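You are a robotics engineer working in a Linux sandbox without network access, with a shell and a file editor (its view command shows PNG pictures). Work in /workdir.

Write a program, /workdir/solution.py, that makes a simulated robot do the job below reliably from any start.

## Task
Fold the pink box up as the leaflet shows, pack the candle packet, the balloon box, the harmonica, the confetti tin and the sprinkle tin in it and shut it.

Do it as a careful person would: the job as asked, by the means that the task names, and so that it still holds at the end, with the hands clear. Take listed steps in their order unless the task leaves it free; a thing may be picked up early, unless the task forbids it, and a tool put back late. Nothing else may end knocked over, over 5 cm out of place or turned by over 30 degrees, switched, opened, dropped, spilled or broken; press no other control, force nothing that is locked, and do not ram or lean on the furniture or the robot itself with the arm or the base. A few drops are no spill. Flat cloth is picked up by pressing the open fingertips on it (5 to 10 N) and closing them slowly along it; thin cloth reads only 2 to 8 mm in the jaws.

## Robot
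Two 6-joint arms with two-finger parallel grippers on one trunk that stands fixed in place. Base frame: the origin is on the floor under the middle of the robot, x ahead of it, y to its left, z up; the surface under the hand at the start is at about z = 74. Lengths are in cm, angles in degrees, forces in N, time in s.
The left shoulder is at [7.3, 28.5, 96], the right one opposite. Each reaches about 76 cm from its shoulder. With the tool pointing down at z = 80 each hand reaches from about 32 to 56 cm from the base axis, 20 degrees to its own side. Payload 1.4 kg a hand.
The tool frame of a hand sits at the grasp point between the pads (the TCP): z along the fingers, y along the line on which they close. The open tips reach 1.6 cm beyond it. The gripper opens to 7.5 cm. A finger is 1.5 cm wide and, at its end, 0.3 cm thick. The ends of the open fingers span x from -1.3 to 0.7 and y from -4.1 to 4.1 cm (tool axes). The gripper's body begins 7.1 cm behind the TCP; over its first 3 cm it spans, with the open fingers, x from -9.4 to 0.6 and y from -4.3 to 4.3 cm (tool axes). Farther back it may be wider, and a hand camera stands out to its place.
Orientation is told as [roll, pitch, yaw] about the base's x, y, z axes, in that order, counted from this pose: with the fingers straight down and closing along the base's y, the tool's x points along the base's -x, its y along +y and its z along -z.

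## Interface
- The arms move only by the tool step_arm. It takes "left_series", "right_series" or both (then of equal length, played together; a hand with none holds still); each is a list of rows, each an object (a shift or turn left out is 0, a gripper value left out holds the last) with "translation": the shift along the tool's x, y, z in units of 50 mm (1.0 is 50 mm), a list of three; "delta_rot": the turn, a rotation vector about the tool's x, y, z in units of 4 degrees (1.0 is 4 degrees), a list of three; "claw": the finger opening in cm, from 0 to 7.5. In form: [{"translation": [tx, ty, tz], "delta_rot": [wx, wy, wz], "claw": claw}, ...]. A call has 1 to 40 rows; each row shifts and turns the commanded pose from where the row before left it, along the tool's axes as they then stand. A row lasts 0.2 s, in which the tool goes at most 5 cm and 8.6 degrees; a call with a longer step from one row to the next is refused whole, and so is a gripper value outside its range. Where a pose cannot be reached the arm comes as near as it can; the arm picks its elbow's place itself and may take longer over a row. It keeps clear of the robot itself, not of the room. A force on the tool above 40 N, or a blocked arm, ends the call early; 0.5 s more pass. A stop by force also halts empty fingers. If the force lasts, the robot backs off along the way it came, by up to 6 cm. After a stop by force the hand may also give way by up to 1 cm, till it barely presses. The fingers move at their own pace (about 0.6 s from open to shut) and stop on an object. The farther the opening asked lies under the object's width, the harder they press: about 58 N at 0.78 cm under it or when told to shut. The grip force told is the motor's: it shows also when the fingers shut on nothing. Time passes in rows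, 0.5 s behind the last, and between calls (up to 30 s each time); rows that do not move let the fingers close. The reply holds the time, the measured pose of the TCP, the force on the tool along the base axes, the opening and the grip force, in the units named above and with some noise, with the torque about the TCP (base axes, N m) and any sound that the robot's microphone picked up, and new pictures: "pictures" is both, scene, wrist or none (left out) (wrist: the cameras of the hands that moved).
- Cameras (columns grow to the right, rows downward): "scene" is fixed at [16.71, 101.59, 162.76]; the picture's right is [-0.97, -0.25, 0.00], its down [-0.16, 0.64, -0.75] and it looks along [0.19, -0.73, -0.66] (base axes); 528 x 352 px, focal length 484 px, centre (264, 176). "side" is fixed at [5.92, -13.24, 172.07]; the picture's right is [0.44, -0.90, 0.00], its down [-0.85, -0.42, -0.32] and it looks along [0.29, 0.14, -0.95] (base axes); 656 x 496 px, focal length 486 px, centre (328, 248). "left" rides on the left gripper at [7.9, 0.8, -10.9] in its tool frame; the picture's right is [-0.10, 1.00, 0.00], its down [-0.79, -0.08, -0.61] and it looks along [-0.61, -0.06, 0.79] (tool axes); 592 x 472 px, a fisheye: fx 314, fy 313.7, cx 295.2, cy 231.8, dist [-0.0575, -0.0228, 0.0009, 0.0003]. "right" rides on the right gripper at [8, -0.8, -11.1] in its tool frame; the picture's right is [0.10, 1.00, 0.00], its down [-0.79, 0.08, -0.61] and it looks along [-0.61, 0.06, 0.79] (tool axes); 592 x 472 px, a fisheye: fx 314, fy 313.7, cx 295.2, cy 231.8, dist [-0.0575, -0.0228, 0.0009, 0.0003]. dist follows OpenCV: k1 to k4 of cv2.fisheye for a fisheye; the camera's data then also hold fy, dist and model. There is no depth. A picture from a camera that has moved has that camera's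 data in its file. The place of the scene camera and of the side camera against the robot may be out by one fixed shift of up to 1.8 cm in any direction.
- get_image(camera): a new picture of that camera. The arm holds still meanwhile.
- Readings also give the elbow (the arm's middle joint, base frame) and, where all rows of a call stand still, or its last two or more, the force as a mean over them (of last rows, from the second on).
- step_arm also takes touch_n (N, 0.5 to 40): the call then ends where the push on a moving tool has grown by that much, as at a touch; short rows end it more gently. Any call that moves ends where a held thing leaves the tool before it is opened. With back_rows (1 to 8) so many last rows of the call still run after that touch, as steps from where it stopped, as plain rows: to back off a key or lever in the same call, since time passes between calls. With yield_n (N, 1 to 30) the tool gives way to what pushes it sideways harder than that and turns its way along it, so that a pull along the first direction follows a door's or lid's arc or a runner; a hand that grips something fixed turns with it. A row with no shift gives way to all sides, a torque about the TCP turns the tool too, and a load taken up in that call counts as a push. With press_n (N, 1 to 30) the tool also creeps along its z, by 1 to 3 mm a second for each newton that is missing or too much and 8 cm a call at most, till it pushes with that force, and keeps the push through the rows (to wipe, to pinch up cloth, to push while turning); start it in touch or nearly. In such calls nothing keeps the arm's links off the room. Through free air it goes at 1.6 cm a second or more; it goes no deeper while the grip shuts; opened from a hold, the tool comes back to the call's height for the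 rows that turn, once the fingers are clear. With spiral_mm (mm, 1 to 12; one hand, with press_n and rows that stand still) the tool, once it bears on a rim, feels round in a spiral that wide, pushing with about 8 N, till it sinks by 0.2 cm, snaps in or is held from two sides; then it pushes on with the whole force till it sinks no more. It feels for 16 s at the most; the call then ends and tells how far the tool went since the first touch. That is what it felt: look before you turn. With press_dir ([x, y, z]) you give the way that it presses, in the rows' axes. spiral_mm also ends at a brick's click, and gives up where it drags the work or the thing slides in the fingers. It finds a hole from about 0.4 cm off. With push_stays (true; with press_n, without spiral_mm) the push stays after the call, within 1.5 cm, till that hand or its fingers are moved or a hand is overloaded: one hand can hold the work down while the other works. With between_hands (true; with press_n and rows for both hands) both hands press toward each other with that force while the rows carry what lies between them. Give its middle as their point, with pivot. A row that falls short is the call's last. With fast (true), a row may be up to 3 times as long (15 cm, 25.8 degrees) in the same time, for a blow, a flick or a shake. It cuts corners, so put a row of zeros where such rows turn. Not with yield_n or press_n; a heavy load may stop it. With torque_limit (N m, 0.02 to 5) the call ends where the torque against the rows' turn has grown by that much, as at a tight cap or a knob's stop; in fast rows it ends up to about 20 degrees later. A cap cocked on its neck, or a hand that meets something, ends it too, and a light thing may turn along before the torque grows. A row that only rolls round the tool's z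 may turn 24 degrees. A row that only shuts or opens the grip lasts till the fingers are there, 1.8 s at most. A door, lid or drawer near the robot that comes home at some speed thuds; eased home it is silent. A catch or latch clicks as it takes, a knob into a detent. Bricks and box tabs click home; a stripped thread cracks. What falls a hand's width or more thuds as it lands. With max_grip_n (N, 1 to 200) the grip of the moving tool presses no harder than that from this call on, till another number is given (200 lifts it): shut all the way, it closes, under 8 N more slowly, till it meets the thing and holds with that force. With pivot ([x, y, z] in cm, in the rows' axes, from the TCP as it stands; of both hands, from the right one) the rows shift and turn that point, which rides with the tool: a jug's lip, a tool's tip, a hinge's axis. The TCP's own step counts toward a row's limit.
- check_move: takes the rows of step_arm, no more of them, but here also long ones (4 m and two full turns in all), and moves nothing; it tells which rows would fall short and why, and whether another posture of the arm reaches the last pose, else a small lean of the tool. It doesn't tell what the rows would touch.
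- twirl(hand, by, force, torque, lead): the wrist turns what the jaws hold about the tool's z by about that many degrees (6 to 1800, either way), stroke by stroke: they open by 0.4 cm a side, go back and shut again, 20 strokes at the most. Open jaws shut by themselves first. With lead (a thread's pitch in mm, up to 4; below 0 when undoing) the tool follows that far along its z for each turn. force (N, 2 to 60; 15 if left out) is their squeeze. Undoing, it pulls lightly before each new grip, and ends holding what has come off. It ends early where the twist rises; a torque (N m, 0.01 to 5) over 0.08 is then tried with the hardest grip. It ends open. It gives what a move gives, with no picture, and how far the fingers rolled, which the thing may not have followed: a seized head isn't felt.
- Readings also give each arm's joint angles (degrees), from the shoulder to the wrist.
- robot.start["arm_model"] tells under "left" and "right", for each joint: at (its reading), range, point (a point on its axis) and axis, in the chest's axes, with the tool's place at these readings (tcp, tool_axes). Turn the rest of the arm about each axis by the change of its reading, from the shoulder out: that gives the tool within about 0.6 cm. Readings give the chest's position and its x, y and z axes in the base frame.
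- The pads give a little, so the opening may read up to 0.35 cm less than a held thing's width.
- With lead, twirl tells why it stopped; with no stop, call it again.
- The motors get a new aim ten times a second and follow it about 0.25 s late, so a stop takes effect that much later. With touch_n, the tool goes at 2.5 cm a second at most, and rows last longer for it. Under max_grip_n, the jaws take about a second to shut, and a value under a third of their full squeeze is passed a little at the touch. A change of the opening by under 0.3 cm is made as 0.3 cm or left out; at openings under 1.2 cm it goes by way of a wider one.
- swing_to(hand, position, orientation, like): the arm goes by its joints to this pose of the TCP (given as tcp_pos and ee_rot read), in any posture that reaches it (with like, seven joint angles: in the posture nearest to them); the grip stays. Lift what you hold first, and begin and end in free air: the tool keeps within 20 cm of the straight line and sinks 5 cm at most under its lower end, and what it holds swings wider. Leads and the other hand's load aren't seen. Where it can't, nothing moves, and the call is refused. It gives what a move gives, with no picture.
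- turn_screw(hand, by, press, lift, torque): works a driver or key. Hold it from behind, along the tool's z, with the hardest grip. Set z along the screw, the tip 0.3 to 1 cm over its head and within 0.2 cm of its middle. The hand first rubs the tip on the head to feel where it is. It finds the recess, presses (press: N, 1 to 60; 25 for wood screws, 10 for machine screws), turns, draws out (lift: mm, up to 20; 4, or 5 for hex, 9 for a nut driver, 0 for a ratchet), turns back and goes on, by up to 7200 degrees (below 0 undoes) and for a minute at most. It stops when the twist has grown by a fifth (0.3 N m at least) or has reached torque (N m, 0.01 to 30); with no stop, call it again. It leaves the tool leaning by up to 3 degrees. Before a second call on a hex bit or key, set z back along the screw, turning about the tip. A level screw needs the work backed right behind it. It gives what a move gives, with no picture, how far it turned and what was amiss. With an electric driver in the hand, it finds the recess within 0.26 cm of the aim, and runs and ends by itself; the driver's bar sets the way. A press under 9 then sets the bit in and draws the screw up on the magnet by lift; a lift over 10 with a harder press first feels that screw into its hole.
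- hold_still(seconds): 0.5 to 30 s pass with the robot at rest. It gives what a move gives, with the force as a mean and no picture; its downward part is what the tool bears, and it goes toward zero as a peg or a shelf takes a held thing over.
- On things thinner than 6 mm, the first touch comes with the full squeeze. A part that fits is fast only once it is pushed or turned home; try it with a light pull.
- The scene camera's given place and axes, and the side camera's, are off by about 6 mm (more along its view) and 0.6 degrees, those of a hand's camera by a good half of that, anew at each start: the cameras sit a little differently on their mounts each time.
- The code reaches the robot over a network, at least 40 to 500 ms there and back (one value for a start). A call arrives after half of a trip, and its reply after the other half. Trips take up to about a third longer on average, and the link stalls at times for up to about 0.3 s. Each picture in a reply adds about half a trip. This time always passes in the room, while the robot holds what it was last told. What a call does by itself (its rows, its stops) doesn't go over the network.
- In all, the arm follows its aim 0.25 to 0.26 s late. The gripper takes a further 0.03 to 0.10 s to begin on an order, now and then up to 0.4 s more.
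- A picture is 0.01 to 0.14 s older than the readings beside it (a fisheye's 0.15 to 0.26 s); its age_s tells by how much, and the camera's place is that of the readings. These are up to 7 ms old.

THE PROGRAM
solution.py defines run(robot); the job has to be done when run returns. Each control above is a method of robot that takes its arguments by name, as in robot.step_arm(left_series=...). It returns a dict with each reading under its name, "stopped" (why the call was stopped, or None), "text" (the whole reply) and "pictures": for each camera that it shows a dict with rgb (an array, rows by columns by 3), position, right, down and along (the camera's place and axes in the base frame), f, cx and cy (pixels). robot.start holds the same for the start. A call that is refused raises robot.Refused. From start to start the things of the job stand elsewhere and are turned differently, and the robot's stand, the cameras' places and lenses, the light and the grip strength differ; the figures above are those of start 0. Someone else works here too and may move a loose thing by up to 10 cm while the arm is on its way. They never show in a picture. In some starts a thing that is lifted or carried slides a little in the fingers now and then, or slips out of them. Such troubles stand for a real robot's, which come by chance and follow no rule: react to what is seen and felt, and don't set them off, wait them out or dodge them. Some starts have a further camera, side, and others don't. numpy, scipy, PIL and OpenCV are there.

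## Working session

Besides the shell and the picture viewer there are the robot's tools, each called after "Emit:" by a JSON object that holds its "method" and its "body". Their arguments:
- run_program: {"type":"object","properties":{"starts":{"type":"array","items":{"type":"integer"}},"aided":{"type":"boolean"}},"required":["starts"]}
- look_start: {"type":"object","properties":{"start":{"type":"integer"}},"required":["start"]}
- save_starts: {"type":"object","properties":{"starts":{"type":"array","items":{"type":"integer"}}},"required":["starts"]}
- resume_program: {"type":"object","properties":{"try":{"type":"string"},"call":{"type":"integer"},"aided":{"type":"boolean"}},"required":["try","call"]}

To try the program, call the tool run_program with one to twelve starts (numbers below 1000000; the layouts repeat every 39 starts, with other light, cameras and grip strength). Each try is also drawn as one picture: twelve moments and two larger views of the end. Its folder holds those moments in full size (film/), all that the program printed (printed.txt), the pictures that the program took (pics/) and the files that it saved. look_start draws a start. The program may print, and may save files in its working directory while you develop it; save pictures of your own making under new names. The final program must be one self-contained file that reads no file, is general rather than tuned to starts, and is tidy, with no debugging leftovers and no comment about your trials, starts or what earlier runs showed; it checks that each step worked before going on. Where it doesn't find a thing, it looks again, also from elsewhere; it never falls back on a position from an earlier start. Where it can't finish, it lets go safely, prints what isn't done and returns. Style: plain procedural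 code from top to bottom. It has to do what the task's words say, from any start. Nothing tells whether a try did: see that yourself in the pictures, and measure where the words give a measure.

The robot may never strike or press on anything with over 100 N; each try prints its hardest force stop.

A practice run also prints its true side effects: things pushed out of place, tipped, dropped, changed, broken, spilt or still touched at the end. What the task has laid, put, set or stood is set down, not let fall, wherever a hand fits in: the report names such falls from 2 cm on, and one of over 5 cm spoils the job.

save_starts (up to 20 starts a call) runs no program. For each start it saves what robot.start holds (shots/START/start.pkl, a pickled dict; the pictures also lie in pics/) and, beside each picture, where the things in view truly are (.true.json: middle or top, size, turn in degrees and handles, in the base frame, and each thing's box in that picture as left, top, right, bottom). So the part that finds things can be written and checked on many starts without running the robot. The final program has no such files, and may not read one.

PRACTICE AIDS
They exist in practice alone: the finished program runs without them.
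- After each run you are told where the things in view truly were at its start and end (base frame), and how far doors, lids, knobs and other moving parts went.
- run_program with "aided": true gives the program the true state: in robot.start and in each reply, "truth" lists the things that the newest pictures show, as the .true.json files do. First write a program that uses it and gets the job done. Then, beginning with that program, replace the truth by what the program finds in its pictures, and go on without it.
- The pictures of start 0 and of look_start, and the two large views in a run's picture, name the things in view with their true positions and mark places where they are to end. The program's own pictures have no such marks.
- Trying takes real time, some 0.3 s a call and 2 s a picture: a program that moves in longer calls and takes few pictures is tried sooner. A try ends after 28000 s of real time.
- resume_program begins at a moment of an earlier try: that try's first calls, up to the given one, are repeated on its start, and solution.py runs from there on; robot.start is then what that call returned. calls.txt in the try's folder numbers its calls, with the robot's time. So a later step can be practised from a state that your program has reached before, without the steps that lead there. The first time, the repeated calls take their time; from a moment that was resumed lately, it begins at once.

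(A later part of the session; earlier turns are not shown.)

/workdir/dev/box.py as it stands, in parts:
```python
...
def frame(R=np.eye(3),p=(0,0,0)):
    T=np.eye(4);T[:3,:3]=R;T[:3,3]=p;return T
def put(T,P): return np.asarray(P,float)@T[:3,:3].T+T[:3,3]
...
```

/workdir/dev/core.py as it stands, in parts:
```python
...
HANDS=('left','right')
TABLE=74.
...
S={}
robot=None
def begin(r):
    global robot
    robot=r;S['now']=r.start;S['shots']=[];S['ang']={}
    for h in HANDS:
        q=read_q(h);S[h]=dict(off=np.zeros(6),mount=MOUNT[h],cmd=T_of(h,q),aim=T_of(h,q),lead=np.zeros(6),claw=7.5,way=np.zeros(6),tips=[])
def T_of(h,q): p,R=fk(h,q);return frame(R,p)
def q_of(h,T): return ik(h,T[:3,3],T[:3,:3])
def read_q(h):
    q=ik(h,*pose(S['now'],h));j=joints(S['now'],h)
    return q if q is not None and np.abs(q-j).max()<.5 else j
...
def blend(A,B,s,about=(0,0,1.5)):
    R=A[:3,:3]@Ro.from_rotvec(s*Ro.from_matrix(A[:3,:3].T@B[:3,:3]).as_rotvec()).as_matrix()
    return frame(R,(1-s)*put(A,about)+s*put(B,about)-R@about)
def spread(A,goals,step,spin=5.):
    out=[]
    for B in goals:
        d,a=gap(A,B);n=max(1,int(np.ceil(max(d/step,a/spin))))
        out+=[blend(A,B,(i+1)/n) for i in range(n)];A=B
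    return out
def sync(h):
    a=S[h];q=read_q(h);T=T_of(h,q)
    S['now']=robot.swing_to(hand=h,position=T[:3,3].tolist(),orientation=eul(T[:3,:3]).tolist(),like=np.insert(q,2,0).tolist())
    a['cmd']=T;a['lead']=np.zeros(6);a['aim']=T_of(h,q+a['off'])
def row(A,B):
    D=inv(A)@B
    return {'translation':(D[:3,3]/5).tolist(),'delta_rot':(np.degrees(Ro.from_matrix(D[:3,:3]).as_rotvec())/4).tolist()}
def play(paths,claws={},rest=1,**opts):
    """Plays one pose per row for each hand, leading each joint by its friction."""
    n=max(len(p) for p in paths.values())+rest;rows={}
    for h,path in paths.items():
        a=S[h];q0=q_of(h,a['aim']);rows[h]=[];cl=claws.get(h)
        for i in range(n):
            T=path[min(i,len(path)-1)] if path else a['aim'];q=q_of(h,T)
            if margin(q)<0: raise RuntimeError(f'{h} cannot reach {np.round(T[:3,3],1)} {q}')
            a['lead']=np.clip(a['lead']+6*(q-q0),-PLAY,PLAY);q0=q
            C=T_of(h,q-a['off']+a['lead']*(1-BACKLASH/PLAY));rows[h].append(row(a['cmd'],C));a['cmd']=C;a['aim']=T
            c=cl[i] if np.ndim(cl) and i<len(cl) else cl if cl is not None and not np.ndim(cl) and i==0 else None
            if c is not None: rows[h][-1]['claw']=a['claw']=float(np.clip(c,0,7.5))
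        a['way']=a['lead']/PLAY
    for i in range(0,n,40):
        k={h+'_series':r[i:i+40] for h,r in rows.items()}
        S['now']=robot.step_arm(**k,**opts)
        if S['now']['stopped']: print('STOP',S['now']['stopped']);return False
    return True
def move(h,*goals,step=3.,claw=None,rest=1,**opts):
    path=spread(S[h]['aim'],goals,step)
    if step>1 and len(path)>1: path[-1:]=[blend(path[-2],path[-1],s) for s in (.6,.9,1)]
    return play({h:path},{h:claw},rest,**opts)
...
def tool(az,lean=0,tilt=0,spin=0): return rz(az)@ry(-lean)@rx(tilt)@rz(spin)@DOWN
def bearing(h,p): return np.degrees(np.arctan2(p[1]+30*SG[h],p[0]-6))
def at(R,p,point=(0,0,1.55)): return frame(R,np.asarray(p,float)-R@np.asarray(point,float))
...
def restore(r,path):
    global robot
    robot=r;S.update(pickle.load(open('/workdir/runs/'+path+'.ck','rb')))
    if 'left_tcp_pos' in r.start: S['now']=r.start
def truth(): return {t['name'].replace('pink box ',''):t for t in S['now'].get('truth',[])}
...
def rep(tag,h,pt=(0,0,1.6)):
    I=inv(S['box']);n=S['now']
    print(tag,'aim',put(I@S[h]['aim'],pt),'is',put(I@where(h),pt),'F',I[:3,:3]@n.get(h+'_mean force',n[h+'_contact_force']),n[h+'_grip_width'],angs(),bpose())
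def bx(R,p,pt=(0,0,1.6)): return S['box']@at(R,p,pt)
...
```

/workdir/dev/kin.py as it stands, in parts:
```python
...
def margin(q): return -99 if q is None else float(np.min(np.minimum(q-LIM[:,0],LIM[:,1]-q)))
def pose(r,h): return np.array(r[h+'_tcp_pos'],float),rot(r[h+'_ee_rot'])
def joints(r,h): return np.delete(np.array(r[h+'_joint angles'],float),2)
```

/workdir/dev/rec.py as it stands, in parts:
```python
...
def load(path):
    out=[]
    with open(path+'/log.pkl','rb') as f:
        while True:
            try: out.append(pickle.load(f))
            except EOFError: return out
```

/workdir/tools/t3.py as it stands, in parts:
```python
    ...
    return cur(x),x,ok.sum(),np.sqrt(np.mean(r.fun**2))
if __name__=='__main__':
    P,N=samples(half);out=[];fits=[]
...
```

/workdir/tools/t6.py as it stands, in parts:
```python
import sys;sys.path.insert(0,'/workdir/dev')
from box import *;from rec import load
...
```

Emit:
{"method": "run_program", "body": {"starts": [35]}}

```text
start 35: the program ran to its end; ended at 188 s after 1437 calls; force stops 0; side effects: none; picture: runs/011_start35/film.png
truly, at the start (base frame, cm): pink box middle [40.7, 4.7, 74.1], turned 14.0 degrees; candle packet middle [32.0, -19.2, 74.8], turned -130.0 degrees; pink box inside top [40.6, 4.9, 74.3], turned 14.0 degrees; balloon box middle [42.7, -21.8, 74.9], turned 4.0 degrees; harmonica middle [38.5, -31.6, 74.8], turned -1.0 degrees; confetti tin middle [59.4, -16.5, 74.8], turned 159.0 degrees; sprinkle tin middle [50.8, -19.1, 74.9], turned -72.0 degrees; pink box left side middle [29.4, 1.9, 74.1], turned to 0.0 degrees (shut 90.0, open 0.0); pink box left back ear middle [27.4, 10.2, 74.1], turned to 0.0 degrees (shut 90.0, open 0.0); pink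 box left front ear middle [31.6, -6.6, 74.1], turned to 0.0 degrees (shut 90.0, open 0.0); pink box back wall middle [38.6, 13.1, 74.1], turned to -0.0 degrees (shut 90.0, open 0.0); pink box front wall middle [42.8, -3.7, 74.1], turned to -0.0 degrees (shut 90.0, open 0.0); pink box left lid wing middle [26.2, 18.6, 74.1], turned to 0.0 degrees (shut 90.0, open 0.0); pink box wall top middle [43.3, -5.9, 74.1], turned to -0.0 degrees (shut 90.0, open 0.0); pink box inner wall middle [43.9, -8.1, 74.1], turned to 0.0 degrees (shut 90.0, open 0.0); pink box lid middle [36.6, 20.9, 74.1], turned to -0.0 degrees (shut 90.0, open 0.0)
truly, at the end (base frame, cm): pink box middle [40.7, 4.7, 74.1], turned 14.0 degrees; candle packet middle [32.0, -19.2, 74.8], turned -130.0 degrees; pink box inside top [40.6, 4.9, 74.3], turned 14.0 degrees; balloon box middle [42.7, -21.8, 74.9], turned 4.0 degrees; harmonica middle [38.5, -31.6, 74.8], turned -1.0 degrees; confetti tin middle [59.4, -16.5, 74.8], turned 159.0 degrees; sprinkle tin middle [50.8, -19.1, 74.9], turned -72.0 degrees; pink box lid flap middle [34.7, 28.4, 74.1], turned to 0.0 degrees (shut 90.0, open 0.0); pink box lid middle [36.6, 20.9, 74.1], turned to -0.0 degrees (shut 90.0, open 0.0); pink box left lid wing middle [26.2, 18.6, 74.1], turned to 0.0 degrees (shut 90.0, open 0.0); pink box right lid wing middle [46.9, 23.8, 74.1], turned to 0.0 degrees (shut 90.0, open 0.0); pink box back wall middle [38.6, 13.1, 74.1], turned to -0.0 degrees (shut 90.0, open 0.0); pink box left back ear middle [27.4, 10.2, 74.1], turned to 0.0 degrees (shut 90.0, open 0.0); pink box right back ear middle [49.8, 15.8, 74.1], turned to 0.0 degrees (shut 90.0, open 0.0); pink box left front ear middle [31.6, -6.6, 74.1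], turned to 0.0 degrees (shut 90.0, open 0.0); pink box inner wall middle [43.9, -8.1, 74.1], turned to 0.0 degrees (shut 90.0, open 0.0)
truly, parts that move: pink box left side turns from 90 (shut) to 0 (open) degrees: 0 at the start, 0 to 0 on the way, 0 at the end; pink box left back ear turns from 90 (shut) to 0 (open) degrees: 0 at the start, 0 to 0 on the way, 0 at the end; pink box left front ear turns from 90 (shut) to 0 (open) degrees: 0 at the start, 0 to 0 on the way, 0 at the end; pink box back wall turns from 90 (shut) to 0 (open) degrees: -0 at the start, -0 to -0 on the way, -0 at the end; pink box front wall turns from 90 (shut) to 0 (open) degrees: -0 at the start, -0 to -0 on the way, -0 at the end; pink box left lid wing turns from 90 (shut) to 0 (open) degrees: 0 at the start, 0 to 0 on the way, 0 at the end; pink box wall top turns from 90 (shut) to 0 (open) degrees: -0 at the start, -0 to -0 on the way, -0 at the end; pink box inner wall turns from 90 (shut) to 0 (open) degrees: 0 at the start, 0 to 0 on the way, 0 at the end
every row is in reach
every row is in reach
left hand would fall short: row 1, 2, 3, 4, 5, 6, 7, 8, 9, 10, 11, 12, 13, 14, 15, 16, 17, 18, 19, 20, 21, 22, 23, 24, 25, 26, 27, 28, 29, 30, 31, 32, 33, 34, 35, 36, 37, 38, 39 (row 1: the arm would meet the robot's body; short by 9.3 cm and 30.0 degrees; another posture of the arm reaches the last pose)
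1431
```

```bash
cd /workdir; python3 - <<'E'
import pickle,re,collections
D=pickle.load(open('runs/011_start35/coll.pkl','rb'))
c=collections.Counter()
for p,cl,t in D:
    c[tuple((m[0],'1' if m[1]=='1' else 'n',m[2]) for m in re.findall(r'(\w+) hand would fall short: row [\d, ]+\(row (\d+): ([^;]+);',t))]+=1
for k,v in c.most_common(12): print(v,k)
k=0
for p,cl,t in D:
    if 'other arm' in t and k<3: print(re.sub(r'row [\d, ]+\(','(',t));k+=1
E
```

```text
891 ()
247 (('left', 'n', 'the arm would meet the other arm'),)
77 (('left', '1', "the arm would meet the robot's body"),)
77 (('right', '1', "the arm would meet the robot's body"),)
72 (('right', 'n', 'the arm would meet the other arm'),)
15 (('left', 'n', 'the arm would meet the other arm'), ('right', '1', "the arm would meet the robot's body"))
13 (('left', '1', "the arm would meet the robot's body"), ('right', 'n', 'the arm would meet the other arm'))
13 (('left', 'n', "the arm would meet the robot's body"),)
11 (('right', 'n', "the arm would meet the robot's body"),)
6 (('left', '1', "the arm would meet the robot's body"), ('right', 'n', "the arm would meet the robot's body"))
4 (('left', 'n', 'the arm would meet the other arm'), ('right', 'n', 'the arm would meet the other arm'))
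2 (('left', 'n', 'the arm would meet the other arm'), ('right', 'n', "the arm would meet the robot's body"))
left hand would fall short: (row 34: the arm would meet the other arm; short by 0.4 cm and 0.0 degrees; another posture of the arm reaches the last pose)
left hand would fall short: (row 33: the arm would meet the other arm; short by 0.3 cm and 0.0 degrees; another posture of the arm reaches the last pose)
left hand would fall short: (row 33: the arm would meet the other arm; short by 0.4 cm and 0.0 degrees; another posture of the arm reaches the last pose)
```

```bash
cd /workdir; cat > tools/coll.py <<'E'
import sys;sys.path.insert(0,'/workdir/dev')
from core import *
import re
np.set_printoptions(precision=2,suppress=True,linewidth=160)
def links(h,q):
    g=SG[h];A=rz(g*q[0]);o=np.array([6.,-30.*g,96.])
    p2=o+A@[2,0,0];B=A@ry(q[1]);p3=p2+B@[0,0,26.4];C=B@ry(q[2]-90);p4=p3+C@[24.5,0,6.]
    D=C@ry(q[3]);p5=p4+D@[7.4,0,0];E=D@rz(-g*(q[4]-90));F=E@rx(g*q[5])
    return [frame(B,p2),frame(C,p3),frame(D,p4),frame(F@T0,p5+F@[16.63,0,-4.4])]
def seg(a,b,n): return [np.array(a)+(np.array(b)-a)*i/(n-1) for i in range(n)]
SP=[(0,p,4) for p in seg((0,0,0),(0,0,26.4),7)]+[(1,p,3.5) for p in seg((4,0,5),(24.5,0,6),8)]+[(2,(7.4,0,5),3.5),(2,(3.5,0,3),3),(2,(7.4,0,0),3.5),(3,(-4.4,0,-13),3.5),(3,(-4.4,0,-10),3.5)]+\
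 [(3,(x,y,-8.5),2.2) for x in(-7.5,-4.4,-1.3) for y in(-3,3)]+[(3,(8,0,-11.5),2.5),(3,(4,0,-12),1.5),(3,(-2,0,-4.5),2.5),(3,(-.7,0,-1.5),1.3),(3,(0,0,.8),.8)]
def sph(h,q):
    L=links(h,q);return np.array([put(L[k],p) for k,p,r in SP])
RAD=np.array([r for k,p,r in SP])
def dist(ql,qr):
    d=np.linalg.norm(sph('left',ql)[:,None]-sph('right',qr)[None],axis=2)-RAD[:,None]-RAD[None];i=np.unravel_index(d.argmin(),d.shape);return d.min(),i
if __name__=='__main__':
  D=pickle.load(open('/workdir/runs/011_start35/coll.pkl','rb'))
  park={h:q_of(h,frame(tool(0),[32,-33*SG[h],90])) for h in HANDS}
  A=[];Bd=[];N=[]
  for p,cl,t in D:
    m=re.findall(r'(\w+) hand would fall short: row [\d, ]+\(row (\d+): ([^;]+);',t)
    if len(m)==1 and 'other' in m[0][2]:
        i=int(m[0][1])-1;h=m[0][0];q={k:q_of(k,p[k][i]) for k in HANDS}
        a=dist(q['left'],q['right'])[0];b=dist(q['left'],park['right'])[0] if h=='left' else dist(park['left'],q['right'])[0]
        A.append((a,b,i))
    if len(m)==0: N.append(min(dist(q_of('left',p['left'][i]),q_of('right',p['right'][i]))[0] for i in range(20,39,3)))
    if len(m)==1 and 'body' in m[0][2] and m[0][1]!='1':
        i=int(m[0][1])-1;h=m[0][0];print(h,q_of(h,p[h][i]),p[h][i][:3,3])
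  A=np.array(A);print(np.percentile(A,[5,25,50,75,95],axis=0),np.percentile(N,[5,25,50,75,95]))
E
python3 tools/coll.py
```

```text
left [ 37.11  16.65 155.49 -33.26  97.43  25.92] [31.47 11.03 77.06]
left [ 70.07  50.13 103.74  13.29 135.87 -79.57] [34.09 -3.63 77.92]
left [ 73.17  48.13  87.95  39.04 124.4    9.35] [26.15 -6.2  78.32]
right [ 19.98  21.37 152.27 -28.33  57.71  35.99] [29.28 -9.76 78.37]
left [ 54.59  28.23 160.23 -42.19 134.55 -39.42] [30.8  18.68 77.87]
left [ 65.51  33.83 131.74 -12.33 135.61 108.41] [30.64 -2.48 76.66]
right [ 57.42  21.28 127.16  22.48  91.22 -46.7 ] [25.32 -6.37 78.73]
left [ 61.76  41.39  99.    34.44 125.66  85.06] [31.01 -3.6  77.35]
right [ 74.23  45.65 101.12  32.96 126.46 -68.29] [28.94  2.78 78.89]
right [ 36.03  22.24 149.49 -31.2   84.62  52.82] [30.86 -5.67 77.12]
right [ 65.55  35.66 112.32  27.65 104.28 -84.12] [28.8  -0.02 77.45]
right [ 54.48  28.87 125.05  -6.09 107.48  64.4 ] [31.57  3.74 78.04]
left [ 54.85  23.99 150.77 -27.81  87.3  -88.36] [28.56  4.24 75.9 ]
right [ 59.84  26.61 131.08 -12.73  82.08 -68.36] [28.31  4.89 78.28]
left [ 53.88  23.34 139.34  -2.16  83.96 -96.86] [28.2   3.97 75.81]
right [ 76.1   54.75  85.09  32.41 131.57 -42.47] [29.23  8.69 78.24]
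right [ 38.52  32.66 141.61 -35.77  61.88  70.41] [27.7   1.96 78.4 ]
left [ 64.8   38.15 134.44 -22.42 129.16 -39.56] [31.81  4.92 75.48]
left [ 56.02  29.88 120.15  30.28 124.99  97.75] [29.42  5.92 77.14]
left [ -1.96  20.54 151.68 -10.52  47.27  -3.68] [28.94 19.7  77.07]
right [ 61.96  32.95 126.14 -12.46 124.    27.34] [31.4   1.47 76.62]
left [ 59.38  35.57 154.11 -58.54 112.35 -46.16] [30.98  5.98 75.83]
right [ 45.1   19.96 138.35   7.14 125.21  14.66] [ 31.17 -17.03  78.26]
left [ 59.17  31.82 112.45  37.96 117.35 111.32] [27.76  1.34 77.95]
[[-3.72 17.23 11.  ]
 [-2.52 22.77 20.  ]
 [-1.27 27.25 26.  ]
 [ 0.49 30.26 32.  ]
 [ 1.88 34.87 37.  ]] [-6.06 -5.04 -3.88 -2.56  0.85]
```

```bash
cd /workdir; cat > tools/coll2.py <<'E'
from coll import *
D=pickle.load(open('/workdir/runs/011_start35/coll.pkl','rb'))
K=np.array([k for k,p,r in SP]);K[(K==2)&(np.arange(len(K))==17)]=3;K[18:20]=4;K[20:26]=5;K[26:28]=6;K[28:]=7
names=['up','fore','D','E','motor','body','cam','fing']
def pd(ql,qr):
    d=np.linalg.norm(sph('left',ql)[:,None]-sph('right',qr)[None],axis=2)-RAD[:,None]-RAD[None]
    M=np.array([[d[K==a][:,K==b].min() for b in range(8)] for a in range(8)]);return np.minimum(M,M.T)
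H=[];N=[];body=[];free=[]
for p,cl,t in D:
    m=re.findall(r'(\w+) hand would fall short: row [\d, ]+\(row (\d+): ([^;]+);',t)
    if len(m)==1 and 'other' in m[0][2]:
        i=int(m[0][1])-1;H.append(pd(*[q_of(k,p[k][i]) for k in HANDS]))
    if len(m)==0:
        N.append(np.min([pd(*[q_of(k,p[k][i]) for k in HANDS]) for i in range(20,39,3)],0))
        for h in HANDS: free+=[sph(h,q_of(h,p[h][i])) for i in (0,20,38)]
    if len(m)==1 and 'body' in m[0][2] and m[0][1]!='1':
        i=int(m[0][1])-1;h=m[0][0];body.append(sph(h,q_of(h,p[h][i])))
H=np.array(H);N=np.array(N);print(names);print(np.percentile(N,0.3,axis=0))
thr=np.percentile(N,0.3,axis=0);e=(H-thr).reshape(len(H),-1)
e[:,thr.ravel()<-3]=99
print(np.percentile(e.min(1),[5,25,50,75,95]))
import collections;print(collections.Counter((names[i//8],names[i%8]) for i in e.argmin(1)))
for b in body:
    s=b[7:];k=np.argmin(s[:,0]-RAD[7:]+100*(s[:,2]>100));print(names[K[7+k]],s[k],end=';')
f=np.array(free)[:,15:].reshape(-1,3)
for z in range(76,106,3):
    m=(abs(f[:,2]-z)<1.5)&(abs(f[:,1])<35);print(z,np.sort(f[m,0])[:3])
E
cd tools; python3 coll2.py
```

```text
['up', 'fore', 'D', 'E', 'motor', 'body', 'cam', 'fing']
[[10.71 -0.23  2.91  6.65  9.23 11.67 12.09 17.43]
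 [-0.23 -6.44 -5.74 -4.23 -1.94  0.32 -1.34  6.  ]
 [ 2.91 -5.74 -6.09 -6.13 -5.7  -4.14 -4.53 -0.55]
 [ 6.65 -4.23 -6.13 -6.37 -6.09 -4.66 -4.51 -0.74]
 [ 9.23 -1.94 -5.7  -6.09 -6.48 -5.28 -5.32 -4.83]
 [11.67  0.32 -4.14 -4.66 -5.28 -4.13 -4.17 -4.29]
 [12.09 -1.34 -4.53 -4.51 -5.32 -4.17 -3.73 -3.51]
 [17.43  6.   -0.55 -0.74 -4.83 -4.29 -3.51 -4.42]]
[ 4.52  6.49  7.5   8.94 10.74]
Counter({('D', 'fing'): 116, ('fore', 'body'): 95, ('fore', 'fing'): 40, ('fore', 'cam'): 39, ('E', 'fing'): 13, ('up', 'cam'): 5, ('up', 'body'): 3, ('fore', 'motor'): 2, ('up', 'E'): 2, ('up', 'up'): 2, ('up', 'motor'): 1, ('up', 'D'): 1})
cam [18.42 14.7  80.58];fore [18.13 -3.47 98.7 ];cam [16.41 -0.15 86.37];cam [ 18.48 -15.99  84.74];fore [15.74 16.29 94.14];fore [17.5   4.75 98.5 ];body [19.7  -0.87 87.43];cam [18.87 -8.86 81.97];fore [16.22  6.18 99.62];cam [18.55 -8.11 83.35];body [18.92  1.52 83.59];cam [18.73  3.55 83.65];fore [17.82 13.21 99.17];fore [20.41 -5.21 99.22];body [19.27  5.77 83.19];fore [16.07 10.72 98.53];cam [18.26 -3.98 86.88];fore [17.23  6.13 99.01];cam [19.19 -2.31 82.01];cam [18.54 27.53 82.26];cam [18.31 -2.94 78.96];fore [15.75 13.52 92.31];cam [ 18.56 -17.95  84.28];cam [19.17 -7.48 84.62];76 [19.5  19.53 19.54]
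79 [17.85 18.3  18.93]
82 [18.83 18.87 19.06]
85 [17.79 17.93 18.35]
88 [14.4  15.06 15.09]
91 [16.35 17.4  17.78]
94 [18.52 18.58 19.16]
97 [18.96 19.13 20.16]
100 [23.44 23.49 24.11]
103 []
```

```bash
cd /workdir/tools; python3 - <<'E'
import re
s=open('coll2.py').read().split("H=np.array(H)")[0]
exec(s)
H=np.array(H);N=np.array(N);import collections
print(collections.Counter((names[i//8],names[i%8]) for i in H.reshape(len(H),-1).argmin(1)))
print((N<-1).sum(0));print((H<1.5).sum(0))
idx=[i for i,(p,cl,t) in enumerate(D) if 'other arm' in t];print(np.histogram(idx,10)[0])
print(collections.Counter(t[:200] for p,cl,t in D if 'short' not in t))
print(collections.Counter((tuple(cl),'other arm' in t) for p,cl,t in D))
E
```

```text
Counter({('body', 'body'): 116, ('motor', 'cam'): 33, ('D', 'body'): 31, ('motor', 'body'): 25, ('D', 'D'): 25, ('body', 'cam'): 20, ('D', 'cam'): 18, ('D', 'E'): 12, ('cam', 'cam'): 11, ('body', 'fing'): 9, ('cam', 'fing'): 6, ('E', 'cam'): 4, ('fing', 'fing'): 4, ('E', 'body'): 2, ('D', 'motor'): 1, ('fore', 'fore'): 1, ('fore', 'D'): 1})
[[  0   2   0   0   0   0   0   0]
 [  2 206 270  86   9   0   7   0]
 [  0 270 286 360 280  97  95   2]
 [  0  86 360 217 272 181 136   2]
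 [  0   9 280 272 379 555 363 222]
 [  0   0  97 181 555 606 380 446]
 [  0   7  95 136 363 380 108  54]
 [  0   0   2   2 222 446  54 387]]
[[  0   0   0   0   0   0   0   0]
 [  0   3   2   0   0   0   0   0]
 [  0   2  82  49  41  69  57   0]
 [  0   0  49   0   0  33  53   0]
 [  0   0  41   0  43 151  82  40]
 [  0   0  69  33 151 191  95 110]
 [  0   0  57  53  82  95  24  20]
 [  0   0   0   0  40 110  20  65]]
[35 38 45 34 37 34 33 31 29 37]
Counter({'every row is in reach': 891})
Counter({((np.float64(7.5), np.float64(0.0)), False): 286, ((np.float64(0.0), np.float64(0.0)), False): 281, ((np.float64(0.0), np.float64(7.5)), False): 267, ((np.float64(7.5), np.float64(7.5)), False): 244, ((np.float64(7.5), np.float64(7.5)), True): 94, ((np.float64(0.0), np.float64(0.0)), True): 90, ((np.float64(0.0), np.float64(7.5)), True): 85, ((np.float64(7.5), np.float64(0.0)), True): 84})
```

```bash
cd /workdir/tools; python3 - <<'E'
from coll import *
D=pickle.load(open('/workdir/runs/011_start35/coll.pkl','rb'))
X=[]
for p,cl,t in D[:700]:
    m=re.findall(r'(\w+) hand would fall short: row ([\d, ]+)\(row (\d+): ([^;]+);',t)
    if any('body' in a[3] for a in m): continue
    ds=[dist(q_of('left',p['left'][i]),q_of('right',p['right'][i]))[0] for i in range(0,39,2)]
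    fl=len(m)>0
    X.append((fl,ds[0],min(ds),ds[-1],np.linalg.norm(p['left'][-1][:3,3]-p['right'][-1][:3,3]),p['left'][-1][1,3]-p['right'][-1][1,3],p['left'][-1][0,3]-p['right'][-1][0,3]))
    if len(X)<26: print(fl,[(a[0],a[1][:60]) for a in m],np.round(ds[6:]).astype(int))
X=np.array(X)
for f in (0,1): print(np.percentile(X[X[:,0]==f],[5,25,50,75,95],axis=0))
E
```

```text
False [] [13 11  9  7  6  4  2  1  0  0  0  0 -2 -3]
False [] [ 6  4  2  0 -1 -3 -3 -4 -4 -3 -2 -2 -1 -1]
False [] [14 12 10  9  8  7  5  3  1 -1 -2 -2 -3 -2]
True [('left', '34 ')] [ 5  3  2  0 -2 -3 -4 -5 -3 -4 -4 -3 -3 -4]
False [] [ 5  3  1  0 -2 -3 -4 -4 -3 -3 -3 -4 -4 -5]
True [('left', '33 ')] [15 13 12 10  8  6  4  2  1 -1 -2 -2 -3 -3]
False [] [ 8  6  6  5  4  3  2  1 -1 -3 -4 -2 -2 -1]
False [] [16 14 13 11 10  8  7  5  4  3  1 -1 -2 -3]
True [('left', '33 ')] [ 6  4  2  0 -2 -2 -3 -4 -3 -2 -3 -2 -2 -2]
False [] [ 6  5  3  2  1 -1 -3 -3 -3 -2 -1  1  2  4]
False [] [ 2  1  0  0 -1 -1 -3 -5 -5 -5 -6 -4 -5 -5]
False [] [10  8  7  6  5  3  2  1  1  1  1  1 -1 -1]
False [] [19 17 15 13 11  9  7  5  3  1  0 -2 -2 -3]
False [] [ 9  7  6  4  2  0 -2 -2 -3 -5 -5 -5 -6 -5]
False [] [14 13 11  9  7  5  3  2  0 -1 -2 -4 -4 -3]
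True [('left', '36 ')] [13 11  9  7  6  5  3  3  2  1  0 -2 -3 -4]
False [] [21 19 17 15 13 11  9  7  5  3  1  0 -1 -2]
False [] [20 18 17 15 13 11  9  7  6  4  2  1 -1 -3]
False [] [12 10  8  6  4  2  0 -2 -3 -3 -5 -5 -4 -5]
False [] [19 17 16 14 12 10  8  6  4  2  0 -1 -1 -2]
False [] [10  8  6  4  2  0 -1 -2 -2 -1 -1 -2 -2 -4]
False [] [15 13 11  9  7  5  4  2  0 -1 -3 -3 -5 -6]
False [] [14 12 10  8  6  4  2  0 -2 -3 -4 -6 -5 -5]
False [] [20 18 16 14 13 11  9  7  5  3  1  0 -1 -1]
True [('left', '29 ')] [10  8  6  4  2  1 -1 -3 -3 -3 -5 -5 -5 -5]
[[ 0.   12.32 -6.03 -5.53  2.38 -8.15 -9.91]
 [ 0.   18.47 -5.15 -4.31  4.49 -5.23 -3.86]
 [ 0.   22.76 -3.99 -3.17  6.75 -3.59  0.18]
 [ 0.   26.87 -2.8  -2.03  8.81 -2.04  4.06]
 [ 0.   31.63  0.2   1.6  11.73  0.02  9.53]]
[[ 1.   10.72 -6.22 -5.63  2.69 -7.51 -8.48]
 [ 1.   16.44 -5.35 -4.51  4.97 -5.99 -4.3 ]
 [ 1.   20.28 -4.66 -3.46  6.89 -4.05 -0.06]
 [ 1.   23.87 -3.65 -2.48  8.43 -2.2   3.87]
 [ 1.   28.29 -1.76 -0.76 11.44 -0.08  9.62]]
```

```bash
cd /workdir; cat > solution.py <<'E'
import sys; sys.path.insert(0,'/workdir/dev')
from core import *; from rec import Rec
import core,re,time
np.set_printoptions(precision=2,suppress=True,linewidth=160)
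def run(robot):
    begin(robot)
    for h in HANDS: sync(h)
    for h in HANDS: move(h,frame(tool(0),[34,-33*SG[h],90]))
    for h in HANDS: sync(h)
    rng=np.random.default_rng(2);out=[];t0=time.time();h='left'
    for k in range(16):
        while True:
            c=np.array([rng.uniform(34,48),rng.uniform(-8,3),84]);T=frame(tool(bearing('right',c),rng.uniform(-5,40),rng.uniform(-30,30),rng.uniform(-100,100)),c)
            if min(margin(q_of('right',X)) for X in spread(S['right']['aim'],[T],3))>8 and put(T,[8,0,-11])[0]>25: break
        move('right',T,claw=0,rest=2);sync('right');qr=read_q('right');n=0
        while n<50:
            p=c+rng.uniform(-1,1,3)*[8,3,3];R=tool(bearing(h,p),rng.uniform(-10,50),rng.uniform(-40,40),rng.uniform(-110,110))
            d=np.array([rng.uniform(-.5,.5),1,0]);d/=np.linalg.norm(d)
            path=[frame(R,p+d*s) for s in np.arange(25,-2,-.7)]
            if min(margin(q_of(h,T)) for T in path+spread(S[h]['cmd'],[path[0]],4,10))<5: continue
            rows=[row(a,b) for a,b in zip([S[h]['cmd']]+path,path)];rows[0]['claw']=0
            r=robot.check_move(left_series=rows);out.append((path,qr,r['text']));n+=1
    pickle.dump(out,open('coll.pkl','wb'));print(len(out))
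E
```

```text
(no output)
```

Emit:
{"method": "run_program", "body": {"starts": [35]}}

```text
start 35: the program ran to its end; ended at 186 s after 838 calls; force stops 0; side effects: none; picture: runs/012_start35/film.png
truly, at the start (base frame, cm): pink box middle [40.7, 4.7, 74.1], turned 14.0 degrees; candle packet middle [32.0, -19.2, 74.8], turned -130.0 degrees; pink box inside top [40.6, 4.9, 74.3], turned 14.0 degrees; balloon box middle [42.7, -21.8, 74.9], turned 4.0 degrees; harmonica middle [38.5, -31.6, 74.8], turned -1.0 degrees; confetti tin middle [59.4, -16.5, 74.8], turned 159.0 degrees; sprinkle tin middle [50.8, -19.1, 74.9], turned -72.0 degrees; pink box left side middle [29.4, 1.9, 74.1], turned to 0.0 degrees (shut 90.0, open 0.0); pink box left back ear middle [27.4, 10.2, 74.1], turned to 0.0 degrees (shut 90.0, open 0.0); pink box left front ear middle [31.6, -6.6, 74.1], turned to 0.0 degrees (shut 90.0, open 0.0); pink box back wall middle [38.6, 13.1, 74.1], turned to -0.0 degrees (shut 90.0, open 0.0); pink box front wall middle [42.8, -3.7, 74.1], turned to -0.0 degrees (shut 90.0, open 0.0); pink box left lid wing middle [26.2, 18.6, 74.1], turned to 0.0 degrees (shut 90.0, open 0.0); pink box wall top middle [43.3, -5.9, 74.1], turned to -0.0 degrees (shut 90.0, open 0.0); pink box inner wall middle [43.9, -8.1, 74.1], turned to 0.0 degrees (shut 90.0, open 0.0); pink box lid middle [36.6, 20.9, 74.1], turned to -0.0 degrees (shut 90.0, open 0.0)
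truly, at the end (base frame, cm): pink box middle [40.7, 4.7, 74.1], turned 14.0 degrees; candle packet middle [32.0, -19.2, 74.8], turned -130.0 degrees; pink box inside top [40.6, 4.9, 74.3], turned 14.0 degrees; balloon box middle [42.7, -21.8, 74.9], turned 4.0 degrees; harmonica middle [38.5, -31.6, 74.8], turned -1.0 degrees; confetti tin middle [59.4, -16.5, 74.8], turned 159.0 degrees; sprinkle tin middle [50.8, -19.1, 74.9], turned -72.0 degrees; pink box front wall middle [42.8, -3.7, 74.1], turned to -0.0 degrees (shut 90.0, open 0.0); pink box wall top middle [43.3, -5.9, 74.1], turned to -0.0 degrees (shut 90.0, open 0.0); pink box inner wall middle [43.9, -8.1, 74.1], turned to 0.0 degrees (shut 90.0, open 0.0); pink box right front ear middle [54.1, -1.0, 74.1], turned to 0.0 degrees (shut 90.0, open 0.0); pink box left front ear middle [31.6, -6.6, 74.1], turned to 0.0 degrees (shut 90.0, open 0.0); pink box lid flap middle [34.7, 28.4, 74.1], turned to 0.0 degrees (shut 90.0, open 0.0); pink box right side middle [52.0, 7.5, 74.1], turned to 0.0 degrees (shut 90.0, open 0.0); pink box left side middle [29.4, 1.9, 74.1], turned to 0.0 degrees (shut 90.0, open 0.0); pink box back wall middle [38.6, 13.1, 74.1], turned to -0.0 degrees (shut 90.0, open 0.0)
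truly, parts that move: pink box left side turns from 90 (shut) to 0 (open) degrees: 0 at the start, 0 to 0 on the way, 0 at the end; pink box left back ear turns from 90 (shut) to 0 (open) degrees: 0 at the start, 0 to 0 on the way, 0 at the end; pink box left front ear turns from 90 (shut) to 0 (open) degrees: 0 at the start, 0 to 0 on the way, 0 at the end; pink box back wall turns from 90 (shut) to 0 (open) degrees: -0 at the start, -0 to -0 on the way, -0 at the end; pink box front wall turns from 90 (shut) to 0 (open) degrees: -0 at the start, -0 to -0 on the way, -0 at the end; pink box left lid wing turns from 90 (shut) to 0 (open) degrees: 0 at the start, 0 to 0 on the way, 0 at the end; pink box wall top turns from 90 (shut) to 0 (open) degrees: -0 at the start, -0 to -0 on the way, -0 at the end; pink box inner wall turns from 90 (shut) to 0 (open) degrees: 0 at the start, 0 to 0 on the way, 0 at the end
800
```

```bash
cd /workdir/tools; cat > coll3.py <<'E'
from coll import *
import collections
D=pickle.load(open('/workdir/runs/012_start35/coll.pkl','rb'))
K=np.array([k for k,p,r in SP]);K[17]=3;K[18:20]=4;K[20:26]=5;K[26:28]=6;K[28:]=7
names=['up','fore','D','E','motor','body','cam','fing']
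H=[];N=[];data=[]
for p,qr,t in D:
    m=re.findall(r'(\w+) hand would fall short: row ([\d, ]+)\(row (\d+): ([^;]+); short by ([\d.]+)',t)
    if m and 'other' in m[0][3] and m[0][2]!='1':
        i=int(m[0][2])-1;T=blend(p[i],p[i-1],min(1,float(m[0][4])/.7));q=q_of('left',T);d,ij=dist(q,qr);H.append((d,names[K[ij[0]]],names[K[ij[1]]],len(m[0][1].split())));data.append((q,qr))
    if not m: N.append(min(dist(q_of('left',T),qr)[0] for T in p[15::2]))
print(len(H),len(N),np.percentile([h[0] for h in H],[5,25,50,75,95]),np.percentile(N,[5,25,50,75,95]),np.percentile([h[3] for h in H],[5,50,95]))
g=collections.defaultdict(list)
for d,a,b,_ in H: g[tuple(sorted((a,b)))].append(d)
for k,v in g.items(): print(k,len(v),np.percentile(v,[10,50,90]))
pickle.dump(data,open('/workdir/tmp/colldata.pkl','wb'))
E
python3 coll3.py
```

```text
630 133 [-3.33 -2.31 -1.13  0.35  1.99] [-3.51 -2.54 -1.35  0.33  2.76] [ 2. 14. 33.]
('D', 'D') 38 [0.79 1.46 2.29]
('body', 'body') 323 [-2.99 -1.56  0.48]
('cam', 'motor') 37 [-4.15 -2.58 -1.61]
('D', 'body') 61 [-0.58  0.9   2.62]
('D', 'E') 12 [0.91 1.66 2.97]
('D', 'cam') 33 [-1.3   0.05  1.02]
('E', 'cam') 6 [-2.15 -1.85 -1.  ]
('body', 'motor') 33 [-3.72 -2.48  0.04]
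('body', 'fing') 20 [-2.95 -1.33  0.32]
('body', 'cam') 43 [-2.82 -1.73  0.49]
('fing', 'fing') 2 [-2.24 -2.08 -1.92]
('E', 'body') 5 [-0.37  1.11  2.18]
('cam', 'cam') 12 [-2.52 -1.78  0.07]
('cam', 'fing') 2 [-2.49 -1.34 -0.2 ]
('D', 'motor') 3 [0.83 0.88 1.49]
```

```bash
cd /workdir
python3 - <<'E'
s=open('dev/core.py').read()
s=s.replace("""        if S['now']['stopped']: print('STOP',S['now']['stopped']);return False
""","""        short=[v for k,v in S['now'].items() if 'out of reach' in k]
        if S['now']['stopped'] or short: raise RuntimeError(f"STOP {S['now']['stopped']} {short}")
""")
s+='''
def chainlinks(h,q):
    g=SG[h];A=rz(g*q[0]);p2=np.array([6.,-30.*g,96.])+A@[2,0,0];B=A@ry(q[1]);p3=p2+B@[0,0,26.4];C=B@ry(q[2]-90);p4=p3+C@[24.5,0,6.]
    D=C@ry(q[3]);F=D@rz(-g*(q[4]-90))@rx(g*q[5])
    return [frame(C,p3),frame(D,p4),frame(F@T0,p4+D@[7.4,0,0]+F@[16.63,0,-4.4])]
BALLS=[np.array([(x,0,5+x/24,4.) for x in np.linspace(2,24.5,7)]),np.array([(7.4,0,5,4.3),(3.5,0,3,3.8),(7.4,0,0,4.2)]),
 np.array([(-4.4,0,-13,3.5),(-4.4,0,-10,3.5),*[(x,y,-8.5,2.2) for x in(-7.5,-4.4,-1.3) for y in(-3,3)],(8,0,-11.5,2.5),(4,0,-12,1.5),(-2,0,-4.5,2.5),(-.7,0,-1.5,1.3)])]
RADII=np.concatenate([b[:,3] for b in BALLS])
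def balls(h,q): return np.concatenate([put(T,b[:,:3]) for T,b in zip(chainlinks(h,q),BALLS)])
def clearance(A,B): return float((np.linalg.norm(A[:,None]-B[None],axis=2)-RADII[:,None]-RADII[None]).min())
def other(h): return HANDS[h=='left']
def best_hold(h,spots,poses):
    O=[balls(other(h),q_of(other(h),T)) for T in poses];best=[]
    for p in spots:
        w=put(S['box'],[*p,.3])
        for lean in(0,15,30):
            for tilt in(-30,-15,0,15,30):
                for spin in(-80,-40,0,40,80):
                    T=at(tool(bearing(h,w),lean,tilt,spin),w);q=q_of(h,T)
                    if margin(q)<10: continue
                    b=balls(h,q)
                    if (b[:-2,2]-RADII[:-2]).min()<TABLE+3 or (b[7:,0]-RADII[7:]).min()<18: continue
                    best.append((min(4,min(clearance(b,o) for o in O))-.02*(abs(lean)+abs(tilt))-.003*abs(spin),p,(lean,tilt,spin),T))
    best.sort(key=lambda t:-t[0]);print('hold',best[0][:3]);return best[0][3]
def shift(T,d): return frame(T[:3,:3],T[:3,3]+d)
def hold(h,T,depth=2.):
    move(h,shift(T,[0,0,9]),shift(T,[0,0,1.5]),claw=0);move(h,shift(T,[0,0,-depth]),step=.7)
'''
open('dev/core.py','w').write(s)
E
cat > solution.py <<'E'
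import sys; sys.path.insert(0,'/workdir/dev')
from core import *; from rec import Rec
np.set_printoptions(precision=2,suppress=True,linewidth=160)
def run(robot):
    restore(Rec(robot),'009_start35/cal')
    h='left';R=tool(-90,0,10);pt=(-.2,-3.75,1.6)
    hold('right',best_hold('right',[(x,y) for x in(0,4,8) for y in(-9,-5)],[bx(R,[-14.5,3,0],pt),bx(R,[-7.5,3,2],pt)]));rep('hold','right')
    Y=3
    move(h,bx(R,[-14.5,Y,8],pt),bx(R,[-14.5,Y,1.5],pt));move(h,bx(R,[-14.5,Y,-.3],pt),step=.5,pictures='both');rep('down',h,pt)
    for x in (-13.8,-13.3,-12.8): move(h,bx(R,[x,Y,-.2],pt),step=.3);rep(x,h,pt)
    for a,r in [(8,3.1),(16,3.1),(25,3.1),(40,3.1),(55,3),(70,3),(90,3)]:
        move(h,bx(R,[-9.65-r*np.cos(np.radians(a)),Y,r*np.sin(np.radians(a))],pt),step=.3,pictures='both' if a in(25,90) else 'none');rep(a,h,pt)
    move(h,bx(R,[-14,Y,3],pt),step=.5);rep('back',h,pt)
    S['now']=robot.hold_still(seconds=5);rep('wait',h,pt)
    for x in (-8.5,-7.5):
        move(h,bx(R,[x,Y,2.2],pt),step=.5);rep(x,h,pt)
        move(h,bx(R,[-13,Y,2.2],pt),step=.5);rep('back',h,pt)
E
```

```text
(no output)
```

Emit:
{"method": "resume_program", "body": {"try": "009_start35", "call": 29, "aided": true}}

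```text
start 35: the program crashed; ended at 74 s after 0 calls; force stops 0; side effects: none; picture: runs/013_start35/film.png
truly, at the start (base frame, cm): pink box middle [40.7, 4.7, 74.1], turned 14.0 degrees; candle packet middle [32.0, -19.2, 74.8], turned -130.0 degrees; pink box inside top [40.6, 4.9, 74.3], turned 14.0 degrees; balloon box middle [42.7, -21.8, 74.9], turned 4.0 degrees; harmonica middle [38.5, -31.6, 74.8], turned -1.0 degrees; confetti tin middle [59.4, -16.5, 74.8], turned 159.0 degrees; sprinkle tin middle [50.8, -19.1, 74.9], turned -72.0 degrees; pink box left side middle [29.4, 1.9, 74.1], turned to 0.0 degrees (shut 90.0, open 0.0); pink box left back ear middle [27.4, 10.2, 74.1], turned to 0.0 degrees (shut 90.0, open 0.0); pink box left front ear middle [31.6, -6.6, 74.1], turned to 0.0 degrees (shut 90.0, open 0.0); pink box back wall middle [38.6, 13.1, 74.1], turned to -0.0 degrees (shut 90.0, open 0.0); pink box front wall middle [42.8, -3.7, 74.1], turned to -0.0 degrees (shut 90.0, open 0.0); pink box left lid wing middle [26.2, 18.6, 74.1], turned to 0.0 degrees (shut 90.0, open 0.0); pink box wall top middle [43.3, -5.9, 74.1], turned to -0.0 degrees (shut 90.0, open 0.0); pink box inner wall middle [43.9, -8.1, 74.1], turned to 0.0 degrees (shut 90.0, open 0.0); pink box lid middle [36.6, 20.9, 74.1], turned to -0.0 degrees (shut 90.0, open 0.0)
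truly, at the end (base frame, cm): pink box middle [40.7, 4.7, 74.1], turned 14.0 degrees; candle packet middle [32.0, -19.2, 74.8], turned -130.0 degrees; pink box inside top [40.6, 4.9, 74.3], turned 14.0 degrees; balloon box middle [42.7, -21.8, 74.9], turned 4.0 degrees; harmonica middle [38.5, -31.6, 74.8], turned -1.0 degrees; confetti tin middle [59.4, -16.5, 74.8], turned 159.0 degrees; sprinkle tin middle [50.8, -19.1, 74.9], turned -72.0 degrees; pink box lid flap middle [34.7, 28.4, 74.1], turned to 0.0 degrees (shut 90.0, open 0.0); pink box lid middle [36.6, 20.9, 74.1], turned to -0.0 degrees (shut 90.0, open 0.0); pink box left lid wing middle [26.2, 18.6, 74.1], turned to 0.0 degrees (shut 90.0, open 0.0); pink box right lid wing middle [46.9, 23.8, 74.1], turned to 0.0 degrees (shut 90.0, open 0.0); pink box back wall middle [38.6, 13.1, 74.1], turned to -0.0 degrees (shut 90.0, open 0.0); pink box left back ear middle [27.4, 10.2, 74.1], turned to 0.0 degrees (shut 90.0, open 0.0); pink box right back ear middle [49.8, 15.8, 74.1], turned to 0.0 degrees (shut 90.0, open 0.0); pink box left front ear middle [31.6, -6.6, 74.1], turned to 0.0 degrees (shut 90.0, open 0.0); pink box inner wall middle [43.9, -8.1, 74.1], turned to 0.0 degrees (shut 90.0, open 0.0)
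truly, parts that move: pink box left side turns from 90 (shut) to 0 (open) degrees: 0 at the start, 0 to 0 on the way, 0 at the end; pink box left back ear turns from 90 (shut) to 0 (open) degrees: 0 at the start, 0 to 0 on the way, 0 at the end; pink box left front ear turns from 90 (shut) to 0 (open) degrees: 0 at the start, 0 to 0 on the way, 0 at the end; pink box back wall turns from 90 (shut) to 0 (open) degrees: -0 at the start, -0 to -0 on the way, -0 at the end; pink box front wall turns from 90 (shut) to 0 (open) degrees: -0 at the start, -0 to -0 on the way, -0 at the end; pink box left lid wing turns from 90 (shut) to 0 (open) degrees: 0 at the start, 0 to 0 on the way, 0 at the end; pink box wall top turns from 90 (shut) to 0 (open) degrees: -0 at the start, -0 to -0 on the way, -0 at the end; pink box inner wall turns from 90 (shut) to 0 (open) degrees: 0 at the start, 0 to 0 on the way, 0 at the end
hold (3.7, (4, -9), (0, 15, 0))
Traceback (most recent call last):
  File "solution.py", line 7, in run
    hold('right',best_hold('right',[(x,y) for x in(0,4,8) for y in(-9,-5)],[bx(R,[-14.5,3,0],pt),bx(R,[-7.5,3,2],pt)]));rep('hold','right')
    ~~~~^^^^^^^^^^^^^^^^^^^^^^^^^^^^^^^^^^^^^^^^^^^^^^^^^^^^^^^^^^^^^^^^^^^^^^^^^^^^^^^^^^^^^^^^^^^^^^^^^^^^^^^^^^^^^^^
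  File "/workdir/dev/core.py", line 146, in hold
    move(h,shift(T,[0,0,9]),shift(T,[0,0,1.5]),claw=0);move(h,shift(T,[0,0,-depth]),step=.7)
    ~~~~^^^^^^^^^^^^^^^^^^^^^^^^^^^^^^^^^^^^^^^^^^^^^^
  File "/workdir/dev/core.py", line 61, in move
    return play({h:path},{h:claw},rest,**opts)
  File "/workdir/dev/core.py", line 46, in play
    if margin(q)<0: raise RuntimeError(f'{h} cannot reach {np.round(T[:3,3],1)} {q}')
                    ^^^^^^^^^^^^^^^^^^^^^^^^^^^^^^^^^^^^^^^^^^^^^^^^^^^^^^^^^^^^^^^^^
RuntimeError: right cannot reach [46.4 -3.9 84.8] None
```

```bash
cd /workdir; cat >> dev/core.py <<'E'
def above(h,T,dz):
    """T raised by dz, leaning outward as far as the reach needs."""
    az=bearing(h,T[:3,3]);tip=put(T,[0,0,1.6])+[0,0,dz]
    for lean in range(0,60,3):
        U=at(rz(az)@ry(-lean)@rz(-az)@T[:3,:3],tip,(0,0,1.6));q=q_of(h,U)
        if q is not None and q[2]>35 and margin(q)>3: return U
    return shift(T,[0,0,dz])
def glide(h,T):
    """Rows that go to T in joint space."""
    a,b=q_of(h,S[h]['aim']),q_of(h,T);fine=[T_of(h,a+(b-a)*s) for s in np.linspace(0,1,21)]
    n=int(max(max(d/3.4,t/5.) for d,t in map(gap,fine,fine[1:]))*20)+1
    return [T_of(h,a+(b-a)*s/n) for s in [*range(1,n),n-.4,n-.1,n]]
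def travel(h,T,claw=None,**k): return play({h:glide(h,T)},{h:claw},**k)
def hold(h,T,depth=2.):
    travel(h,above(h,T,9),claw=0);move(h,shift(T,[0,0,1.5]));move(h,shift(T,[0,0,-depth]),step=.7)
E
cat > tools/dry.py <<'E'
"""Kinematics-only dry run of solution.py from a checkpoint."""
import sys,os,runpy;sys.path.insert(0,'/workdir/dev')
os.chdir('/workdir/tmp')
import core,numpy as np
from core import *
class Fake:
    Refused=RuntimeError
    start={}
    def reply(s):
        r=dict(S['now']);r['stopped']=None
        for h in HANDS:
            T=S[h]['cmd'];r[h+'_tcp_pos']=T[:3,3];r[h+'_ee_rot']=eul(T[:3,:3]);r[h+'_joint angles']=np.insert(q_of(h,T),2,0);r[h+'_grip_width']=S[h]['claw']
        B=[balls(h,q_of(h,S[h]['aim'])) for h in HANDS];c=clearance(*B)
        if c<0: print('  !! arms',round(c,1))
        for h,b in zip(HANDS,B):
            if (b[:-2,2]-RADII[:-2]).min()<TABLE+.5: print('  !! table',h)
            if (b[7:,0]-RADII[7:]).min()<17: print('  !! body',h)
        return r
    def step_arm(s,**k):
        for n,rows in k.items():
            if n.endswith('series'):
                for r in rows: assert np.linalg.norm(r['translation'])<1 and np.linalg.norm(r['delta_rot'])<2.14,r
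        return s.reply()
    def hold_still(s,**k): return s.reply()
    def swing_to(s,**k): return s.reply()
    def get_image(s,camera): return {'pictures':{camera:None}}
core.DRY=True
runpy.run_path('/workdir/solution.py')['run'](Fake())
E
python3 tools/dry.py | grep -v aim
```

```text
hold (3.7, (4, -9), (0, 15, 0))
```

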